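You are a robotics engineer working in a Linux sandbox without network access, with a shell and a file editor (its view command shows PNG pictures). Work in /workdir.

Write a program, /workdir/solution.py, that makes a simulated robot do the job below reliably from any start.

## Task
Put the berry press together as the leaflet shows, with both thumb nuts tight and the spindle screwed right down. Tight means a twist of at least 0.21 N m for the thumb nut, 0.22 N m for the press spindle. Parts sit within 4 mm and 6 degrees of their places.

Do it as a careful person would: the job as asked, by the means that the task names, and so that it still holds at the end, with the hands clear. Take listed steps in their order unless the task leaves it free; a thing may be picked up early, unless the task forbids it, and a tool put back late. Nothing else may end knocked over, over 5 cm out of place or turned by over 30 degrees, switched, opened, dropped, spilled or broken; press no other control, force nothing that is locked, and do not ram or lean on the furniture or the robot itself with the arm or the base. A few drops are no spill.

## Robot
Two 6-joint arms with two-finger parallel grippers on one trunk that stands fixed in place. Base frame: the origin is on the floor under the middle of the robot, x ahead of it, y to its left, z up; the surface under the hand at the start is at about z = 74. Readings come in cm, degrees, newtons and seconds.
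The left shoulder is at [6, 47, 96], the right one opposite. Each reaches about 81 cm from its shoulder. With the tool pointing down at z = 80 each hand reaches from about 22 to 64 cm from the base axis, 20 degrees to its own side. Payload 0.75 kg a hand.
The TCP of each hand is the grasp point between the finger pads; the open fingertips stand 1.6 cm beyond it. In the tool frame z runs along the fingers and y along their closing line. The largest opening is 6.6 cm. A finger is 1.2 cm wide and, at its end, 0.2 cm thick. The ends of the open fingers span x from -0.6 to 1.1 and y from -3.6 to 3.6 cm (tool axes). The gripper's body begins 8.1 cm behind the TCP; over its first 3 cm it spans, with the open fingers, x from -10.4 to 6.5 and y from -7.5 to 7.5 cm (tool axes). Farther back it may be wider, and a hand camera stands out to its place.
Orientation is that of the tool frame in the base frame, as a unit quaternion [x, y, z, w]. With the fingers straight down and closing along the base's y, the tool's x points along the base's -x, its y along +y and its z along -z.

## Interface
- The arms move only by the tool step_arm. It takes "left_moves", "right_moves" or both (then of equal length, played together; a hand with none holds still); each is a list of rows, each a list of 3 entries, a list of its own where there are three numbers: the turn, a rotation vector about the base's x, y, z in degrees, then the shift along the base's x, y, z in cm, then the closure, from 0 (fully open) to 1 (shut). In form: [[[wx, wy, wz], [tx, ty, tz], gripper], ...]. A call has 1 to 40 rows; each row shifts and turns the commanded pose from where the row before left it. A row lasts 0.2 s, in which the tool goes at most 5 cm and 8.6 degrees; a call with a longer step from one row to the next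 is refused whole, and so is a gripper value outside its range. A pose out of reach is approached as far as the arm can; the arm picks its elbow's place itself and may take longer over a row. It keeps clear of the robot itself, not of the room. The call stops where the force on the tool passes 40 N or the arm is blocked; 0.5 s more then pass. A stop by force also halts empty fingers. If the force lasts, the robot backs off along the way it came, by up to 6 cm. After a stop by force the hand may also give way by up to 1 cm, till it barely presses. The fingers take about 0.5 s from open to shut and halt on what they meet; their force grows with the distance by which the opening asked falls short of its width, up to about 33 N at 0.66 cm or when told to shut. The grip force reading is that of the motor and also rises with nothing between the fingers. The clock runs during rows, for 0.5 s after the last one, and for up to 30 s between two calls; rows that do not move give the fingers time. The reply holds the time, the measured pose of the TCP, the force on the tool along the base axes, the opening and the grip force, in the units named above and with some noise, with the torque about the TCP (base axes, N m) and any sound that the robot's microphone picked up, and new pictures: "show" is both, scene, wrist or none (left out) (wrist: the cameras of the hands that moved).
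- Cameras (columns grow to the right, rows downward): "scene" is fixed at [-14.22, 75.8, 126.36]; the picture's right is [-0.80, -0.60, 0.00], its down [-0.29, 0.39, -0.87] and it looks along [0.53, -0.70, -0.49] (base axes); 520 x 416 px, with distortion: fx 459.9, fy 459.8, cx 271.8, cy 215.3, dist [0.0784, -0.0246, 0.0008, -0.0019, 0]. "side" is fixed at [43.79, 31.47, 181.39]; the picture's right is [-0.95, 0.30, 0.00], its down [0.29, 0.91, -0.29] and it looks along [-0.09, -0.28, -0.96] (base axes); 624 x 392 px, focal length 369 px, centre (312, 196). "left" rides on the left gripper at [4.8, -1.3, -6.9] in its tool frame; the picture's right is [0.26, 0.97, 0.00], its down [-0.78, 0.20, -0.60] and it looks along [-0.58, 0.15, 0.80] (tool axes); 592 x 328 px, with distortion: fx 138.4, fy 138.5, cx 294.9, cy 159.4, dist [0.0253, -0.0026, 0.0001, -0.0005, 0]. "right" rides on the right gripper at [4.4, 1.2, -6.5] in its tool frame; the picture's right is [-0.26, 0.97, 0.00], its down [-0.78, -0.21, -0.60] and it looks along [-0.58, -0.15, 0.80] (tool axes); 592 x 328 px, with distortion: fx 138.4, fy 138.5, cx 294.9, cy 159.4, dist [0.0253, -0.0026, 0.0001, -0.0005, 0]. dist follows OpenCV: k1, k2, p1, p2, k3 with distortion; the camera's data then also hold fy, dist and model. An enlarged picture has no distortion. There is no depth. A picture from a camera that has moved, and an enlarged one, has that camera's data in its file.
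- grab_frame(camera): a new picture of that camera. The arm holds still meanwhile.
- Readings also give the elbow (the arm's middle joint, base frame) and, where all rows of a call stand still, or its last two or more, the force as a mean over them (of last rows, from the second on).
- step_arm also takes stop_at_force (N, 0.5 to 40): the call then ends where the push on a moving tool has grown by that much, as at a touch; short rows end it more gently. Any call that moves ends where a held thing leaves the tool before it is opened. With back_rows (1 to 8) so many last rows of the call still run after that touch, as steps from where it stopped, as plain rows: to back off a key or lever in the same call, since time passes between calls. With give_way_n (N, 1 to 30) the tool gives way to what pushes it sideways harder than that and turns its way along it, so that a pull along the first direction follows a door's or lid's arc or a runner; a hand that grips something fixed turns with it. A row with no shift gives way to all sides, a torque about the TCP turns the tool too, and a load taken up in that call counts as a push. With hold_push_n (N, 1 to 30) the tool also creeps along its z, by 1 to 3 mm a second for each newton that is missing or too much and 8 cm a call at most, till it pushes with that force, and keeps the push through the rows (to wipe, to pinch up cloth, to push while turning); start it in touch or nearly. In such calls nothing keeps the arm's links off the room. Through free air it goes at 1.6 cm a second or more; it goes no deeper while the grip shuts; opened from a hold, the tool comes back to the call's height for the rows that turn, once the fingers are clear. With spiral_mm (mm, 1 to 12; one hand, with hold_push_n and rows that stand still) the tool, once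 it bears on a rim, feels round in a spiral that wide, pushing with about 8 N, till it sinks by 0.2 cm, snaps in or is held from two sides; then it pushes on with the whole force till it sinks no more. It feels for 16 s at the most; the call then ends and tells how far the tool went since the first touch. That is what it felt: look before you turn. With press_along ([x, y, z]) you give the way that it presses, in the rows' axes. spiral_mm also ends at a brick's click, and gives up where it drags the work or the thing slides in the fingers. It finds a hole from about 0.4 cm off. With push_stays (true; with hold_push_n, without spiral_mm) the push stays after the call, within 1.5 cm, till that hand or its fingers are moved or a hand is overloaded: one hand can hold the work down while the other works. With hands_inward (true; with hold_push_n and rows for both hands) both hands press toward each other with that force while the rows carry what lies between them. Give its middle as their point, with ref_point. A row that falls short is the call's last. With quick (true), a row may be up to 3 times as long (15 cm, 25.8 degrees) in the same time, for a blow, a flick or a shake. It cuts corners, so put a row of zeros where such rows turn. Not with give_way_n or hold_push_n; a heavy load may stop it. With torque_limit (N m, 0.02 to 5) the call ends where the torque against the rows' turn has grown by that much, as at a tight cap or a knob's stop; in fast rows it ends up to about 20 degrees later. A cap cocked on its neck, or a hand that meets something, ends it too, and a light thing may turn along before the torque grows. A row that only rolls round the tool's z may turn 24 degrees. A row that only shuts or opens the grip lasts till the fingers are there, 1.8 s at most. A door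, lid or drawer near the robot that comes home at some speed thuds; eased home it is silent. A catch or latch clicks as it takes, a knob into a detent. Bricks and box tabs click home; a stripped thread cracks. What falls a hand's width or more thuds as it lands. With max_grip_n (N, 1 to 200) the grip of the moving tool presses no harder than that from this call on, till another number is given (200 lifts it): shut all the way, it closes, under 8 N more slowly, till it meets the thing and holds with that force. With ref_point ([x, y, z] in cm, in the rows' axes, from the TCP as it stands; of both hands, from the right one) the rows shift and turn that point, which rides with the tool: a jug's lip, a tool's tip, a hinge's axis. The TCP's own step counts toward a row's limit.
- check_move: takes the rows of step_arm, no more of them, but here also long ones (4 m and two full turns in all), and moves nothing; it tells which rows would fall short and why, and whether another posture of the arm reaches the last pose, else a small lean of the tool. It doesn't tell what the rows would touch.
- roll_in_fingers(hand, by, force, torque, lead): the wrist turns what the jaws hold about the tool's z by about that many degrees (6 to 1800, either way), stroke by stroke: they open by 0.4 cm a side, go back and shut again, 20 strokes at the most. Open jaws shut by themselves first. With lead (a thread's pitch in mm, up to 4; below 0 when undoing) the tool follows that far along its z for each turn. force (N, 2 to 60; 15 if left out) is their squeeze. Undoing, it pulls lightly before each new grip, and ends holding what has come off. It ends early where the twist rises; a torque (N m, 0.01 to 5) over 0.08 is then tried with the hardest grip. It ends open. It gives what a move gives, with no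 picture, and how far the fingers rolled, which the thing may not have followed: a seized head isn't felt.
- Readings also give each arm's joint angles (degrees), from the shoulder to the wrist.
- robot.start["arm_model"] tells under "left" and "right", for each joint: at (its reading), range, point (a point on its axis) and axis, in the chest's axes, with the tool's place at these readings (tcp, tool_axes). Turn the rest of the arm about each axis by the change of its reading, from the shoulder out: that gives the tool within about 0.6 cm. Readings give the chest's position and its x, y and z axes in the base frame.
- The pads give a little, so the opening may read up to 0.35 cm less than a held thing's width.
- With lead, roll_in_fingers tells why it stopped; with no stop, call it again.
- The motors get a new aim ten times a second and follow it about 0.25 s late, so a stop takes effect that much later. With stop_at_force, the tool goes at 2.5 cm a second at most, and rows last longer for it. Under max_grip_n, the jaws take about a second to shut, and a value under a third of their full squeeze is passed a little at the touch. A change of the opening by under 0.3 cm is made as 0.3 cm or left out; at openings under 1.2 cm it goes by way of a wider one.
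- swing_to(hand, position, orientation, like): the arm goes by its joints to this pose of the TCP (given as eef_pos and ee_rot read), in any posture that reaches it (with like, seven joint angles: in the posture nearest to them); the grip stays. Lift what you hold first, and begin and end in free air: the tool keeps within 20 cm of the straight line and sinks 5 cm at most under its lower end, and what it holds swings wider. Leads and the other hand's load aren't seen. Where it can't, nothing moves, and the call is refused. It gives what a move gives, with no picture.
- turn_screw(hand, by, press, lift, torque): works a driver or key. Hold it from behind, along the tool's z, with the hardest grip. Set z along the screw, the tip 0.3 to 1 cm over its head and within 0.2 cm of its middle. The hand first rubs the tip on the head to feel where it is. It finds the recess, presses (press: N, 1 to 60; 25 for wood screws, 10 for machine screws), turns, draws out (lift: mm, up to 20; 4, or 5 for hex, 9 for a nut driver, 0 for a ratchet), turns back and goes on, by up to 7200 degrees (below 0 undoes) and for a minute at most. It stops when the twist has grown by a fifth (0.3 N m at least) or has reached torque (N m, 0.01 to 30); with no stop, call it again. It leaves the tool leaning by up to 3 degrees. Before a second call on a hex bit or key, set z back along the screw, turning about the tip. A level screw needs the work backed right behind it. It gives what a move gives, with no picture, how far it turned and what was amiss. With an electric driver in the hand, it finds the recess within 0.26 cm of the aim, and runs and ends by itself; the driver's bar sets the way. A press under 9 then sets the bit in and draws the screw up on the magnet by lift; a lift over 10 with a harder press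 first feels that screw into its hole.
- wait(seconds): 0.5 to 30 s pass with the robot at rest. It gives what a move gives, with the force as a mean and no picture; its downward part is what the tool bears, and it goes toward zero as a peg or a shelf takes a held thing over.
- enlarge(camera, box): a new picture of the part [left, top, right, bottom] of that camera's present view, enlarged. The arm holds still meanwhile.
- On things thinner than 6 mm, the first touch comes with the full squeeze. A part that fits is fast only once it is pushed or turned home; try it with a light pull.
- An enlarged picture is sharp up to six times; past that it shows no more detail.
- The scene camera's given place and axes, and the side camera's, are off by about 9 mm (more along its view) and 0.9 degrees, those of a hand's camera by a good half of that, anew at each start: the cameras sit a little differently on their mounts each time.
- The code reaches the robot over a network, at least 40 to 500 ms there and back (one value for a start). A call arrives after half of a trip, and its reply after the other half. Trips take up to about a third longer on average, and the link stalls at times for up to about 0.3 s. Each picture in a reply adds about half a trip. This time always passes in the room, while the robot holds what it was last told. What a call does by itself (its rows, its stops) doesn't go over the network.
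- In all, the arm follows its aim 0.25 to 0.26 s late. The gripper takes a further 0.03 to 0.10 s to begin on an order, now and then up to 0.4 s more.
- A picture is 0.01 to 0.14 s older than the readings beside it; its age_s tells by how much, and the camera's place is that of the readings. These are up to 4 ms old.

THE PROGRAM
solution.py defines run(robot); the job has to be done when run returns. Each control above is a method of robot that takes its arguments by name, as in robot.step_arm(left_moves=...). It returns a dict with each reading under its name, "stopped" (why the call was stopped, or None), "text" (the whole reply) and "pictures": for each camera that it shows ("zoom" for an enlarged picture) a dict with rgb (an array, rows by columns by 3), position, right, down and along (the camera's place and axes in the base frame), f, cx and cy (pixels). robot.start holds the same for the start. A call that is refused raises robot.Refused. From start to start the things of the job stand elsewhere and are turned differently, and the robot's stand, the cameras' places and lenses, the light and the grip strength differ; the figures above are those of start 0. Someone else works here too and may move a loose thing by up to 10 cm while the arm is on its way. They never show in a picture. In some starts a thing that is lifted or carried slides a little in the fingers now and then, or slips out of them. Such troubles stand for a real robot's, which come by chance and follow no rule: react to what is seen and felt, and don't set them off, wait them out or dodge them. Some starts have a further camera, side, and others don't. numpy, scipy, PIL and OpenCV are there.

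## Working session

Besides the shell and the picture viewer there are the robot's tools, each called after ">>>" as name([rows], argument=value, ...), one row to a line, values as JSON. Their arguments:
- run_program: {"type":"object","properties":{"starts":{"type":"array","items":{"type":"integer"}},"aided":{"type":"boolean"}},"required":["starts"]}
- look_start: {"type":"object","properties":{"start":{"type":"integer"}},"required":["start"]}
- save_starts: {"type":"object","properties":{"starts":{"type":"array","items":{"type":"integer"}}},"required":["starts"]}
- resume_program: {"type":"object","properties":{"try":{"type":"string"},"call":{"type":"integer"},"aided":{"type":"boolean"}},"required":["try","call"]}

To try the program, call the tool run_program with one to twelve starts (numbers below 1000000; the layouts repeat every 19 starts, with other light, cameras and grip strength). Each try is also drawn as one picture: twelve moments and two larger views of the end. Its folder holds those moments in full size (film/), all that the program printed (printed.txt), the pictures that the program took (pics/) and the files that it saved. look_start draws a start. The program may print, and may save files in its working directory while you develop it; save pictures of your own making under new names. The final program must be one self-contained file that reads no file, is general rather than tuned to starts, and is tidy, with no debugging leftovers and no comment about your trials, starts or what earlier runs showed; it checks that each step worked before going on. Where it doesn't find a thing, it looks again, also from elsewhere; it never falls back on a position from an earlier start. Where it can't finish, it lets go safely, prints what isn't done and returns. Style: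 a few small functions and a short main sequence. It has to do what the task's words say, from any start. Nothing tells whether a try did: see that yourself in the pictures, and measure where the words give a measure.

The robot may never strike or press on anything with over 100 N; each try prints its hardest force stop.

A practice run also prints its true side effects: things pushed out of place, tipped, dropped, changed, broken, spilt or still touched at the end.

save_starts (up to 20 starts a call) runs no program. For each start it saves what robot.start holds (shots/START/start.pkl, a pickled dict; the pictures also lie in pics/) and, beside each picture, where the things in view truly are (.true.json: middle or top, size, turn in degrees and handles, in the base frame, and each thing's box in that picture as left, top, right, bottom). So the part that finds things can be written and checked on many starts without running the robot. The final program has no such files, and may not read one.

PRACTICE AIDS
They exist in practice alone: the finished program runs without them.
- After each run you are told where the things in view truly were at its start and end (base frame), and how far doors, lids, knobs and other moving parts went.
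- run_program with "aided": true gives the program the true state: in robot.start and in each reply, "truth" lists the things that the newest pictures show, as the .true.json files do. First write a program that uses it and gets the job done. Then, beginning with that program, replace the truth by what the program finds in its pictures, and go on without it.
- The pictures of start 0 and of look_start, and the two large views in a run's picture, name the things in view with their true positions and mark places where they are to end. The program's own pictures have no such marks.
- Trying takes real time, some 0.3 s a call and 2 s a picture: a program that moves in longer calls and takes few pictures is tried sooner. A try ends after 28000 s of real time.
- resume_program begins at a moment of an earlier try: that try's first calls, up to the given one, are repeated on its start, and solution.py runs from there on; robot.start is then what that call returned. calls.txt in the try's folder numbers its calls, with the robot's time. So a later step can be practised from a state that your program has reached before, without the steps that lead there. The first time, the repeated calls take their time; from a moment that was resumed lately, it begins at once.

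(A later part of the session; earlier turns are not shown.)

>>> run_program(starts=[76,77,78,80,82,86,87,89,91,93], aided=true)

```text
start 76: the program ran to its end; ended at 2311 s after 1208 calls; force stops 0; side effects: none; picture: runs/039_start76/film.png
truly, at the start (base frame, cm): oak stave middle [37.5, 24.0, 79.3], turned -90.0 degrees; oak stave middle [37.5, 29.5, 79.3], turned -90.0 degrees; oak stave middle [37.5, 35.0, 79.3], turned -90.0 degrees; oak stave middle [37.5, 40.5, 79.3], turned -90.0 degrees; oak stave middle [44.5, 24.0, 79.3], turned -90.0 degrees; oak stave middle [44.5, 29.5, 79.3], turned -90.0 degrees; oak stave middle [44.5, 35.0, 79.3], turned -90.0 degrees; oak stave middle [44.5, 40.5, 79.3], turned -90.0 degrees; basket hoop middle [40.5, -13.5, 76.0], turned -90.0 degrees; press ram middle [40.2, -27.6, 79.9], turned -151.0 degrees; press beam middle [28.0, 40.2, 76.2], turned -112.0 degrees; hollow post middle [52.5, 27.0, 80.7], turned -90.0 degrees; hollow post middle [52.5, 35.0, 80.7], turned -90.0 degrees; thumb nut middle [26.5, -15.8, 76.0], turned -111.0 degrees; thumb nut middle [31.1, -23.9, 76.0], turned 178.0 degrees; press spindle middle [54.0, -20.5, 76.3], turned -4.0 degrees
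truly, at the end (base frame, cm): oak stave middle [45.7, 6.5, 81.3], turned -43.0 degrees; oak stave middle [46.9, 9.7, 81.3], turned -178.0 degrees; oak stave middle [39.4, 6.2, 81.3], turned -133.0 degrees; oak stave middle [39.1, 12.5, 81.3], turned 137.0 degrees; oak stave middle [38.0, 9.3, 81.3], turned -178.0 degrees; oak stave middle [42.7, 5.0, 81.3], turned -88.0 degrees; oak stave middle [45.5, 12.8, 81.3], turned 47.0 degrees; oak stave middle [42.3, 14.0, 81.3], turned -87.0 degrees; basket hoop middle [42.5, 9.5, 84.4], turned 93.0 degrees; press ram middle [42.6, 9.6, 81.9], turned -29.0 degrees; press beam middle [42.4, 9.5, 89.2], turned 92.0 degrees; hollow post middle [42.8, 0.9, 82.7], turned -125.0 degrees; hollow post middle [42.2, 18.1, 82.7], turned -140.0 degrees; thumb nut middle [42.8, 0.9, 91.0], turned 102.0 degrees; thumb nut middle [42.1, 18.1, 91.0], turned 178.0 degrees; press spindle middle [42.4, 9.5, 90.7], turned 106.0 degrees
left: None
[]

start 77: the program ran to its end; ended at 2187 s after 1295 calls; force stops 5, the hardest at 40 N; side effects: none; picture: runs/039_start77/film.png
truly, at the start (base frame, cm): oak stave middle [37.5, 19.0, 79.3], turned -90.0 degrees; oak stave middle [37.5, 24.5, 79.3], turned -90.0 degrees; oak stave middle [37.5, 30.0, 79.3], turned -90.0 degrees; oak stave middle [37.5, 35.5, 79.3], turned -90.0 degrees; oak stave middle [44.5, 19.0, 79.3], turned -90.0 degrees; oak stave middle [44.5, 24.5, 79.3], turned -90.0 degrees; oak stave middle [44.5, 30.0, 79.3], turned -90.0 degrees; oak stave middle [44.5, 35.5, 79.3], turned -90.0 degrees; basket hoop middle [40.5, -18.5, 76.0], turned -90.0 degrees; press ram middle [37.2, -30.8, 79.9], turned 46.0 degrees; press beam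 middle [30.2, 4.3, 76.2], turned -93.0 degrees; hollow post middle [52.5, 22.0, 80.7], turned -90.0 degrees; hollow post middle [52.5, 30.0, 80.7], turned -90.0 degrees; thumb nut middle [25.0, -12.4, 75.3], turned 88.0 degrees; thumb nut middle [24.6, -30.8, 75.0], turned -88.0 degrees; press spindle middle [46.2, -29.6, 76.3], turned 161.0 degrees
truly, at the end (base frame, cm): oak stave middle [36.6, 2.7, 81.3], turned 176.0 degrees; oak stave middle [38.0, 5.8, 81.3], turned -48.0 degrees; oak stave middle [37.8, -0.5, 81.3], turned -139.0 degrees; oak stave middle [40.9, -2.0, 81.3], turned 86.0 degrees; oak stave middle [44.1, -0.9, 81.3], turned -48.0 degrees; oak stave middle [41.3, 6.9, 81.3], turned 87.0 degrees; oak stave middle [44.4, 5.5, 81.3], turned -138.0 degrees; oak stave middle [45.6, 2.3, 81.3], turned 177.0 degrees; basket hoop middle [41.2, 2.6, 84.4], turned 86.0 degrees; press ram middle [41.0, 2.6, 81.9], turned 14.0 degrees; press beam middle [41.1, 2.4, 89.2], turned -93.0 degrees; hollow post middle [40.7, -6.2, 82.7], turned -130.0 degrees; hollow post middle [41.5, 11.0, 82.7], turned -146.0 degrees; thumb nut middle [41.5, 11.1, 91.0], turned -34.0 degrees; thumb nut middle [40.7, -6.1, 91.0], turned -147.0 degrees; press spindle middle [41.1, 2.4, 90.7], turned 89.0 degrees
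Trying again: the nut has slid in the fingers
Trying again: the base does not move
left: None
[]

start 78: the program ran to its end; ended at 2896 s after 1417 calls; force stops 2, the hardest at 40 N; side effects: none; picture: runs/039_start78/film.png
truly, at the start (base frame, cm): oak stave middle [42.5, 9.0, 79.3], turned -90.0 degrees; oak stave middle [42.5, 14.5, 79.3], turned -90.0 degrees; oak stave middle [42.5, 20.0, 79.3], turned -90.0 degrees; oak stave middle [42.5, 25.5, 79.3], turned -90.0 degrees; oak stave middle [49.5, 9.0, 79.3], turned -90.0 degrees; oak stave middle [49.5, 14.5, 79.3], turned -90.0 degrees; oak stave middle [49.5, 20.0, 79.3], turned -90.0 degrees; oak stave middle [49.5, 25.5, 79.3], turned -90.0 degrees; basket hoop middle [45.5, -28.5, 76.0], turned -90.0 degrees; press ram middle [40.8, -49.0, 79.5], turned -100.0 degrees; press beam middle [33.1, 11.7, 76.2], turned -81.0 degrees; hollow post middle [57.5, 12.0, 80.7], turned -90.0 degrees; hollow post middle [57.5, 20.0, 80.7], turned -90.0 degrees; thumb nut middle [29.9, -26.4, 75.1], turned -56.0 degrees; thumb nut middle [38.1, -39.9, 76.0], turned 164.0 degrees; press spindle middle [57.2, -38.2, 76.3], turned 89.0 degrees
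truly, at the end (base frame, cm): oak stave middle [50.9, -11.8, 81.3], turned 139.0 degrees; oak stave middle [44.2, -6.0, 81.3], turned 139.0 degrees; oak stave middle [43.1, -9.2, 81.3], turned -176.0 degrees; oak stave middle [47.2, -4.3, 81.3], turned 94.0 degrees; oak stave middle [44.6, -12.2, 81.3], turned -131.0 degrees; oak stave middle [50.5, -5.4, 81.3], turned -131.0 degrees; oak stave middle [47.9, -13.3, 81.3], turned 95.0 degrees; oak stave middle [52.0, -8.5, 81.3], turned -176.0 degrees; basket hoop middle [47.7, -8.8, 84.4], turned -86.0 degrees; press ram middle [47.5, -8.8, 81.9], turned 26.0 degrees; press beam middle [47.6, -8.9, 89.2], turned -86.0 degrees; hollow post middle [46.9, -0.3, 82.7], turned -146.0 degrees; hollow post middle [48.2, -17.3, 82.7], turned -79.0 degrees; thumb nut middle [46.9, -0.2, 91.0], turned -93.0 degrees; thumb nut middle [48.2, -17.4, 91.0], turned -165.0 degrees; press spindle middle [47.6, -8.9, 90.7], turned 82.0 degrees
left: None
[]

start 80: the program ran to its end; ended at 1911 s after 1050 calls; force stops 0; side effects: none; picture: runs/039_start80/film.png
truly, at the start (base frame, cm): oak stave middle [32.5, 19.0, 79.3], turned -90.0 degrees; oak stave middle [32.5, 24.5, 79.3], turned -90.0 degrees; oak stave middle [32.5, 30.0, 79.3], turned -90.0 degrees; oak stave middle [32.5, 35.5, 79.3], turned -90.0 degrees; oak stave middle [39.5, 19.0, 79.3], turned -90.0 degrees; oak stave middle [39.5, 24.5, 79.3], turned -90.0 degrees; oak stave middle [39.5, 30.0, 79.3], turned -90.0 degrees; oak stave middle [39.5, 35.5, 79.3], turned -90.0 degrees; basket hoop middle [35.5, -18.5, 76.0], turned -90.0 degrees; press ram middle [34.0, -32.8, 79.9], turned -143.0 degrees; press beam middle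 [22.6, 25.9, 76.2], turned 100.0 degrees; hollow post middle [47.5, 22.0, 80.7], turned -90.0 degrees; hollow post middle [47.5, 30.0, 80.7], turned -90.0 degrees; thumb nut middle [19.7, -15.2, 75.3], turned -91.0 degrees; thumb nut middle [21.1, -30.3, 76.0], turned -13.0 degrees; press spindle middle [45.0, -31.0, 78.9], turned -90.0 degrees
truly, at the end (base frame, cm): oak stave middle [37.5, 9.2, 81.3], turned 89.0 degrees; oak stave middle [42.0, 4.6, 81.3], turned 179.0 degrees; oak stave middle [34.2, 1.6, 81.3], turned -136.0 degrees; oak stave middle [34.3, 8.0, 81.3], turned 134.0 degrees; oak stave middle [33.0, 4.8, 81.3], turned 179.0 degrees; oak stave middle [40.7, 7.8, 81.3], turned -136.0 degrees; oak stave middle [37.4, 0.2, 81.3], turned -91.0 degrees; oak stave middle [40.6, 1.4, 81.3], turned -46.0 degrees; basket hoop middle [37.5, 4.7, 84.4], turned 89.0 degrees; press ram middle [37.6, 4.8, 81.9], turned -39.0 degrees; press beam middle [37.5, 4.6, 89.2], turned -91.0 degrees; hollow post middle [37.3, -4.0, 82.7], turned -174.0 degrees; hollow post middle [37.6, 13.3, 82.7], turned -144.0 degrees; thumb nut middle [37.6, 13.3, 91.0], turned 96.0 degrees; thumb nut middle [37.3, -3.9, 91.0], turned 113.0 degrees; press spindle middle [37.5, 4.6, 90.7], turned 62.0 degrees
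left: None
[]

start 82: the program ran to its end; ended at 3168 s after 1634 calls; force stops 5, the hardest at 40 N; side effects: none; picture: runs/039_start82/film.png
truly, at the start (base frame, cm): oak stave middle [47.5, 14.0, 79.3], turned -90.0 degrees; oak stave middle [47.5, 19.5, 79.3], turned -90.0 degrees; oak stave middle [47.5, 25.0, 79.3], turned -90.0 degrees; oak stave middle [47.5, 30.5, 79.3], turned -90.0 degrees; oak stave middle [54.5, 14.0, 79.3], turned -90.0 degrees; oak stave middle [54.5, 19.5, 79.3], turned -90.0 degrees; oak stave middle [54.5, 25.0, 79.3], turned -90.0 degrees; oak stave middle [54.5, 30.5, 79.3], turned -90.0 degrees; basket hoop middle [44.6, -44.2, 75.7], turned 82.0 degrees; press ram middle [36.8, -7.1, 79.9], turned 176.0 degrees; press beam middle [37.0, 30.7, 76.2], turned 105.0 degrees; hollow post middle [62.5, 17.0, 80.7], turned -90.0 degrees; hollow post middle [62.5, 25.0, 80.7], turned -90.0 degrees; thumb nut middle [34.9, -20.5, 75.0], turned 155.0 degrees; thumb nut middle [45.6, -31.9, 76.0], turned -95.0 degrees; press spindle middle [60.0, -36.0, 78.9], turned -90.0 degrees
truly, at the end (base frame, cm): oak stave middle [53.5, -0.1, 81.3], turned -82.0 degrees; oak stave middle [54.7, -9.1, 81.3], turned 97.0 degrees; oak stave middle [58.6, -4.0, 81.3], turned -172.0 degrees; oak stave middle [51.5, -8.1, 81.3], turned 52.0 degrees; oak stave middle [49.8, -5.2, 81.3], turned -172.0 degrees; oak stave middle [50.6, -1.9, 81.3], turned 142.0 degrees; oak stave middle [56.8, -1.0, 81.3], turned -127.0 degrees; oak stave middle [57.7, -7.3, 81.3], turned 143.0 degrees; basket hoop middle [54.4, -4.6, 84.4], turned 97.0 degrees; press ram middle [54.0, -4.7, 81.9], turned 139.0 degrees;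 press beam middle [54.1, -4.5, 89.2], turned 97.0 degrees; hollow post middle [53.0, 3.9, 82.7], turned -121.0 degrees; hollow post middle [55.3, -13.1, 82.7], turned -74.0 degrees; thumb nut middle [53.0, 3.9, 91.0], turned -7.0 degrees; thumb nut middle [55.3, -13.1, 91.0], turned -85.0 degrees; press spindle middle [54.1, -4.5, 90.7], turned -120.0 degrees
Trying again: the base does not move
left: None
[]

start 86: the program ran to its end; ended at 2720 s after 1352 calls; force stops 0; side effects: none; picture: runs/039_start86/film.png
truly, at the start (base frame, cm): oak stave middle [37.5, 24.0, 79.3], turned -90.0 degrees; oak stave middle [37.5, 29.5, 79.3], turned -90.0 degrees; oak stave middle [37.5, 35.0, 79.3], turned -90.0 degrees; oak stave middle [37.5, 40.5, 79.3], turned -90.0 degrees; oak stave middle [44.5, 24.0, 79.3], turned -90.0 degrees; oak stave middle [44.5, 29.5, 79.3], turned -90.0 degrees; oak stave middle [44.5, 35.0, 79.3], turned -90.0 degrees; oak stave middle [44.5, 40.5, 79.3], turned -90.0 degrees; basket hoop middle [41.1, -11.0, 76.0], turned 92.0 degrees; press ram middle [39.8, -35.2, 79.3], turned -94.0 degrees; press beam middle [29.6, 43.1, 76.2], turned 104.0 degrees; hollow post middle [52.5, 27.0, 80.7], turned -90.0 degrees; hollow post middle [52.5, 35.0, 80.7], turned -90.0 degrees; thumb nut middle [28.3, -4.9, 76.0], turned 99.0 degrees; thumb nut middle [26.6, -21.6, 76.0], turned -54.0 degrees; press spindle middle [47.5, -24.3, 76.3], turned 153.0 degrees
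truly, at the end (base frame, cm): oak stave middle [46.9, 11.0, 81.3], turned 42.0 degrees; oak stave middle [40.6, 11.3, 81.3], turned -47.0 degrees; oak stave middle [40.3, 4.9, 81.3], turned -137.0 degrees; oak stave middle [43.4, 3.4, 81.3], turned 87.0 degrees; oak stave middle [39.1, 8.1, 81.3], turned 177.0 degrees; oak stave middle [46.6, 4.6, 81.3], turned -48.0 degrees; oak stave middle [43.8, 12.4, 81.3], turned -93.0 degrees; oak stave middle [48.1, 7.7, 81.3], turned 177.0 degrees; basket hoop middle [43.6, 7.9, 84.4], turned -92.0 degrees; press ram middle [43.6, 8.0, 81.9], turned 25.0 degrees; press beam middle [43.7, 7.9, 89.2], turned 87.0 degrees; hollow post middle [43.3, -0.7, 82.7], turned -175.0 degrees; hollow post middle [44.1, 16.5, 82.7], turned -144.0 degrees; thumb nut middle [43.3, -0.7, 91.0], turned 2.0 degrees; thumb nut middle [44.0, 16.5, 91.0], turned 21.0 degrees; press spindle middle [43.7, 7.9, 90.7], turned 106.0 degrees
left: None
[]

start 87: the program ran to its end; ended at 2016 s after 1093 calls; force stops 2, the hardest at 40 N; side effects: none; picture: runs/039_start87/film.png
truly, at the start (base frame, cm): oak stave middle [37.5, 19.0, 79.3], turned -90.0 degrees; oak stave middle [37.5, 24.5, 79.3], turned -90.0 degrees; oak stave middle [37.5, 30.0, 79.3], turned -90.0 degrees; oak stave middle [37.5, 35.5, 79.3], turned -90.0 degrees; oak stave middle [44.5, 19.0, 79.3], turned -90.0 degrees; oak stave middle [44.5, 24.5, 79.3], turned -90.0 degrees; oak stave middle [44.5, 30.0, 79.3], turned -90.0 degrees; oak stave middle [44.5, 35.5, 79.3], turned -90.0 degrees; basket hoop middle [40.5, -18.5, 76.0], turned -90.0 degrees; press ram middle [43.6, -39.8, 79.3], turned 76.0 degrees; press beam middle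 [37.2, 42.1, 75.7], turned 180.0 degrees; hollow post middle [52.5, 22.0, 80.7], turned -90.0 degrees; hollow post middle [52.5, 30.0, 80.7], turned -90.0 degrees; thumb nut middle [26.3, -25.3, 76.0], turned -101.0 degrees; thumb nut middle [31.9, -31.0, 76.0], turned -141.0 degrees; press spindle middle [50.0, -31.0, 78.9], turned -90.0 degrees
truly, at the end (base frame, cm): oak stave middle [36.7, 3.8, 81.3], turned 178.0 degrees; oak stave middle [38.1, 6.9, 81.3], turned -47.0 degrees; oak stave middle [37.9, 0.6, 81.3], turned -138.0 degrees; oak stave middle [41.0, -0.8, 81.3], turned 87.0 degrees; oak stave middle [44.3, 0.3, 81.3], turned -47.0 degrees; oak stave middle [44.4, 6.7, 81.3], turned -137.0 degrees; oak stave middle [41.4, 8.1, 81.3], turned -92.0 degrees; oak stave middle [45.6, 3.5, 81.3], turned 178.0 degrees; basket hoop middle [41.1, 3.6, 84.4], turned 88.0 degrees; press ram middle [41.1, 3.8, 81.9], turned -134.0 degrees; press beam middle [41.2, 3.6, 89.2], turned 88.0 degrees; hollow post middle [40.9, -5.0, 82.7], turned -128.0 degrees; hollow post middle [41.6, 12.2, 82.7], turned -144.0 degrees; thumb nut middle [40.8, -5.0, 91.0], turned -85.0 degrees; thumb nut middle [41.5, 12.2, 91.0], turned 81.0 degrees; press spindle middle [41.2, 3.6, 90.7], turned 49.0 degrees
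Trying again: the beam is not where it was
Trying again: the nut slipped out of the fingers
Trying again: the base does not move
left: None
[]

start 89: the program ran to its end; ended at 2097 s after 1150 calls; force stops 2, the hardest at 40 N; side effects: none; picture: runs/039_start89/film.png
truly, at the start (base frame, cm): oak stave middle [37.5, 14.0, 79.3], turned -90.0 degrees; oak stave middle [37.5, 19.5, 79.3], turned -90.0 degrees; oak stave middle [37.5, 25.0, 79.3], turned -90.0 degrees; oak stave middle [37.5, 30.5, 79.3], turned -90.0 degrees; oak stave middle [44.5, 14.0, 79.3], turned -90.0 degrees; oak stave middle [44.5, 19.5, 79.3], turned -90.0 degrees; oak stave middle [44.5, 25.0, 79.3], turned -90.0 degrees; oak stave middle [44.5, 30.5, 79.3], turned -90.0 degrees; basket hoop middle [40.5, -23.5, 76.0], turned -90.0 degrees; press ram middle [41.8, -38.1, 79.9], turned 83.0 degrees; press beam middle [28.4, 13.6, 76.2], turned -74.0 degrees; hollow post middle [52.5, 17.0, 80.7], turned -90.0 degrees; hollow post middle [52.5, 25.0, 80.7], turned -90.0 degrees; thumb nut middle [26.8, -33.3, 76.0], turned 119.0 degrees; thumb nut middle [32.1, -36.7, 76.0], turned 31.0 degrees; press spindle middle [55.4, -34.1, 76.3], turned -46.0 degrees
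truly, at the end (base frame, cm): oak stave middle [41.1, -7.8, 81.3], turned 94.0 degrees; oak stave middle [37.8, -6.6, 81.3], turned -131.0 degrees; oak stave middle [36.3, -3.6, 81.3], turned -176.0 degrees; oak stave middle [40.5, 1.2, 81.3], turned 94.0 degrees; oak stave middle [43.8, 0.1, 81.3], turned -131.0 degrees; oak stave middle [44.1, -6.2, 81.3], turned 139.0 degrees; oak stave middle [45.3, -3.0, 81.3], turned -176.0 degrees; oak stave middle [37.4, -0.3, 81.3], turned -42.0 degrees; basket hoop middle [40.8, -3.2, 84.4], turned -86.0 degrees; press ram middle [40.7, -3.2, 81.9], turned 131.0 degrees; press beam middle [40.8, -3.3, 89.2], turned -86.0 degrees; hollow post middle [40.3, 5.3, 82.7], turned -137.0 degrees; hollow post middle [41.4, -11.8, 82.7], turned -124.0 degrees; thumb nut middle [40.3, 5.3, 91.0], turned -144.0 degrees; thumb nut middle [41.3, -11.8, 91.0], turned 56.0 degrees; press spindle middle [40.8, -3.3, 90.7], turned -127.0 degrees
left: None
[]

start 91: the program ran to its end; ended at 2353 s after 1442 calls; force stops 0; side effects: none; picture: runs/039_start91/film.png
truly, at the start (base frame, cm): oak stave middle [32.5, 9.0, 79.3], turned -90.0 degrees; oak stave middle [32.5, 14.5, 79.3], turned -90.0 degrees; oak stave middle [32.5, 20.0, 79.3], turned -90.0 degrees; oak stave middle [32.5, 25.5, 79.3], turned -90.0 degrees; oak stave middle [39.5, 9.0, 79.3], turned -90.0 degrees; oak stave middle [39.5, 14.5, 79.3], turned -90.0 degrees; oak stave middle [39.5, 20.0, 79.3], turned -90.0 degrees; oak stave middle [39.5, 25.5, 79.3], turned -90.0 degrees; basket hoop middle [35.5, -28.5, 76.0], turned -90.0 degrees; press ram middle [36.1, -45.2, 79.9], turned -173.0 degrees; press beam middle [23.9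, 22.3, 76.2], turned 113.0 degrees; hollow post middle [47.5, 12.0, 80.7], turned -90.0 degrees; hollow post middle [47.5, 20.0, 80.7], turned -90.0 degrees; thumb nut middle [21.7, -28.6, 76.0], turned -172.0 degrees; thumb nut middle [23.3, -42.5, 76.0], turned -112.0 degrees; press spindle middle [51.5, -41.6, 76.3], turned -145.0 degrees
truly, at the end (base frame, cm): oak stave middle [43.3, -11.0, 81.3], turned 135.0 degrees; oak stave middle [40.1, -3.4, 81.3], turned 90.0 degrees; oak stave middle [36.9, -4.7, 81.3], turned 136.0 degrees; oak stave middle [35.6, -7.9, 81.3], turned -180.0 degrees; oak stave middle [36.9, -11.1, 81.3], turned -135.0 degrees; oak stave middle [40.2, -12.3, 81.3], turned 90.0 degrees; oak stave middle [43.3, -4.7, 81.3], turned -135.0 degrees; oak stave middle [44.6, -7.8, 81.3], turned -179.0 degrees; basket hoop middle [40.2, -7.8, 84.4], turned -90.0 degrees; press ram middle [40.2, -7.8, 81.9], turned -128.0 degrees; press beam middle [40.1, -7.9, 89.2], turned -90.0 degrees; hollow post middle [40.0, 0.7, 82.7], turned -142.0 degrees; hollow post middle [40.1, -16.5, 82.7], turned -83.0 degrees; thumb nut middle [40.0, 0.7, 91.0], turned 69.0 degrees; thumb nut middle [40.2, -16.5, 91.0], turned -111.0 degrees; press spindle middle [40.1, -7.9, 90.7], turned 77.0 degrees
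Trying again: the hoop slipped out of the fingers
Trying again: the hoop slipped out of the fingers
Trying again: the beam slipped out of the fingers
Trying again: the beam does not go down
Trying again: the nut is not where it was
left: None
[]

start 93: the program ran to its end; ended at 2554 s after 1574 calls; force stops 20, the hardest at 52 N; side effects: none; picture: runs/039_start93/film.png
truly, at the start (base frame, cm): oak stave middle [47.5, 19.0, 79.3], turned -90.0 degrees; oak stave middle [47.5, 24.5, 79.3], turned -90.0 degrees; oak stave middle [47.5, 30.0, 79.3], turned -90.0 degrees; oak stave middle [47.5, 35.5, 79.3], turned -90.0 degrees; oak stave middle [54.5, 19.0, 79.3], turned -90.0 degrees; oak stave middle [54.5, 24.5, 79.3], turned -90.0 degrees; oak stave middle [54.5, 30.0, 79.3], turned -90.0 degrees; oak stave middle [54.5, 35.5, 79.3], turned -90.0 degrees; basket hoop middle [50.5, -18.5, 76.0], turned -90.0 degrees; press ram middle [41.9, -39.1, 79.5], turned -27.0 degrees; press beam middle [33.6, 17.6, 75.6], turned 92.0 degrees; hollow post middle [62.5, 22.0, 80.7], turned -90.0 degrees; hollow post middle [62.5, 30.0, 80.7], turned -90.0 degrees; thumb nut middle [34.9, -18.5, 75.2], turned -136.0 degrees; thumb nut middle [38.9, -28.7, 76.0], turned -99.0 degrees; press spindle middle [60.0, -31.0, 78.9], turned -90.0 degrees
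truly, at the end (base frame, cm): oak stave middle [47.0, 2.1, 81.3], turned 168.0 degrees; oak stave middle [48.9, 4.9, 81.3], turned -57.0 degrees; oak stave middle [47.7, -1.3, 81.3], turned -147.0 degrees; oak stave middle [50.4, -3.1, 81.3], turned 78.0 degrees; oak stave middle [53.7, -2.6, 81.3], turned -57.0 degrees; oak stave middle [55.1, 3.6, 81.3], turned -147.0 degrees; oak stave middle [52.3, 5.6, 81.3], turned -101.0 degrees; oak stave middle [55.7, 0.2, 81.3], turned 168.0 degrees; basket hoop middle [51.5, 1.3, 84.4], turned -98.0 degrees; press ram middle [51.3, 1.1, 81.9], turned 79.0 degrees; press beam middle [51.4, 1.0, 89.2], turned -102.0 degrees; hollow post middle [53.2, 9.5, 82.7], turned -154.0 degrees; hollow post middle [49.6, -7.3, 82.7], turned -140.0 degrees; thumb nut middle [53.1, 9.5, 91.0], turned 56.0 degrees; thumb nut middle [49.6, -7.3, 91.0], turned -110.0 degrees; press spindle middle [51.4, 1.0, 90.7], turned -128.0 degrees
Trying again: the ram is not where it was
Trying again: the base does not move
Trying again: the base does not move
Trying again: the base does not move
Trying again: the base does not move
Trying again: the base does not move
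Trying again: the base does not move
left: None
[]
```

```bash
cd /workdir; cp -r dev dev_bak_039; cd dev; cat o26.py; python o26.py 039 | cut -c1-330
```

```text
import re,glob,sys,numpy as np
for f in sorted(glob.glob('/workdir/runs/'+sys.argv[1]+'*/log.txt')):
    out=[];cur=None
    for l in open(f):
        if 'STROKE' in l:
            m=re.search(r'STROKE (\w+) \[(.*?)\] (\d+) (\w+) tilt (\d+)',l)
            if not m: continue
            cur=dict(k=m[1][0],ang=m[3],h=m[4][0],tilt=m[5],stop='',n=l.split()[0][1:]); out.append(cur)
        elif cur is not None:
            if ' look ' in l and 'true-est' in l and 'z' not in cur or ' look ' in l and 'true-est' in l and 'M' not in cur:
                m=re.search(r'at \[(.*?)\].*yaw (\S+)',l); cur['z']=float(m[1].split()[2]); cur['yaw']=float(m[2])
            if 'STOPPED' in l: cur['stop']=re.search(r'row (\d+)',l)[1]+('T' if 'torque' in l else 'L' if 'left the' in l else 'F')
            if 'follow' in l and 'foot' in l and 'M' not in cur: cur['M']=float(re.search(r' M \[(.*?)\]',l)[1].split()[2])
            if 'DONE' in l: cur=None
    print(f.split('/')[-2])
    for k in 'ns':
        free=[o['M'] for o in out if o['k']==k and 'M' in o and not o['stop'] and o.get('z',0)>(15.9 if k=='n' else 15.65)]
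        if free: print('  ',k,'free M',len(free),np.round(np.percentile(free,[0,50,100]),2))
    print('   ',' | '.join(f"{o['k']}{o['h']}{o['tilt']} {o['ang']} z{o.get('z',0)%1:.2f} y{o.get('yaw',0):.0f} {o['stop']} M{o.get('M','')}" for o in out if o['stop'] or o.get('M',0)>0.27))
039_start76
    nl22 105 z0.86 y102 5T M | nl22 105 z0.82 y101 6T M | nl0 270 z0.85 y-109 17T M | nl0 270 z0.83 y178 4T M | sl0 180 z0.57 y159 12T M | sl0 270 z0.51 y110 4T M
039_start77
    nr0 270 z0.83 y-123 6T M | nr0 270 z0.83 y-141 7T M | nl0 270 z0.83 y25 13T M | nl0 270 z0.82 y-26 7T M | sl0 180 z0.55 y159 14T M | sl0 270 z0.53 y100 4T M
039_start78
    nr15 105 z0.83 y-39 20T M | nr15 90 z0.81 y-95 10T M | nr0 270 z0.84 y-123 12T M | nr0 270 z0.83 y-168 3T M | sr0 180 z0.62 y-112 36T M | sr0 195 z0.54 y82 4T M
039_start80
    nr0 270 z0.79 y117 3T M | nr0 270 z0.79 y115 3T M | nl0 270 z0.81 y115 6T M | nl0 270 z0.80 y99 7T M | sl0 180 z0.57 y141 17T M | sl0 270 z0.52 y68 4T M
039_start82
    nr15 105 z0.81 y26 10T M | nr15 105 z0.81 y-8 3T M | nr15 105 z0.81 y-9 3T M | nr0 270 z0.81 y-74 5T M | nr0 270 z0.81 y-85 3T M | sr0 180 z0.60 y57 38T M | sr0 180 z0.50 y-119 3T M
039_start86
    nr15 75 z0.84 y0 8T M | nr15 90 z0.83 y0 3T M | nl0 270 z0.83 y37 5T M | nl0 270 z0.83 y21 4T M | sl0 180 z0.56 y156 11T M | sl0 270 z0.52 y113 4T M
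039_start87
    nr0 270 z0.80 y-66 5T M | nr0 270 z0.80 y-80 7T M | nl0 270 z0.82 y117 8T M | nl0 270 z0.82 y88 10T M | sl0 180 z0.58 y145 20T M | sl0 270 z0.54 y56 4T M
039_start89
    nl0 270 z0.84 y-111 9T M | nl0 270 z0.83 y-146 10T M | nr0 270 z0.83 y68 5T M | nr0 270 z0.83 y55 7T M | sr0 180 z0.56 y-102 8T M | sr0 150 z0.54 y-130 3T M
039_start91
    nl15 135 z0.80 y82 3T M | nl15 120 z0.80 y76 4T M | nr0 270 z0.80 y-88 12T M | nr0 270 z0.80 y-108 4T M | sr0 180 z0.60 y-110 36T M | sr0 195 z0.51 y82 4T M
039_start93
    nr15 135 z0.83 y-68 13T M | nr15 135 z0.82 y-98 7T M | nl0 270 z0.82 y77 4T M | nl0 270 z0.82 y67 4T M | sl0 180 z0.56 y-25 21T M | sl0 270 z0.52 y-116 4T M
```

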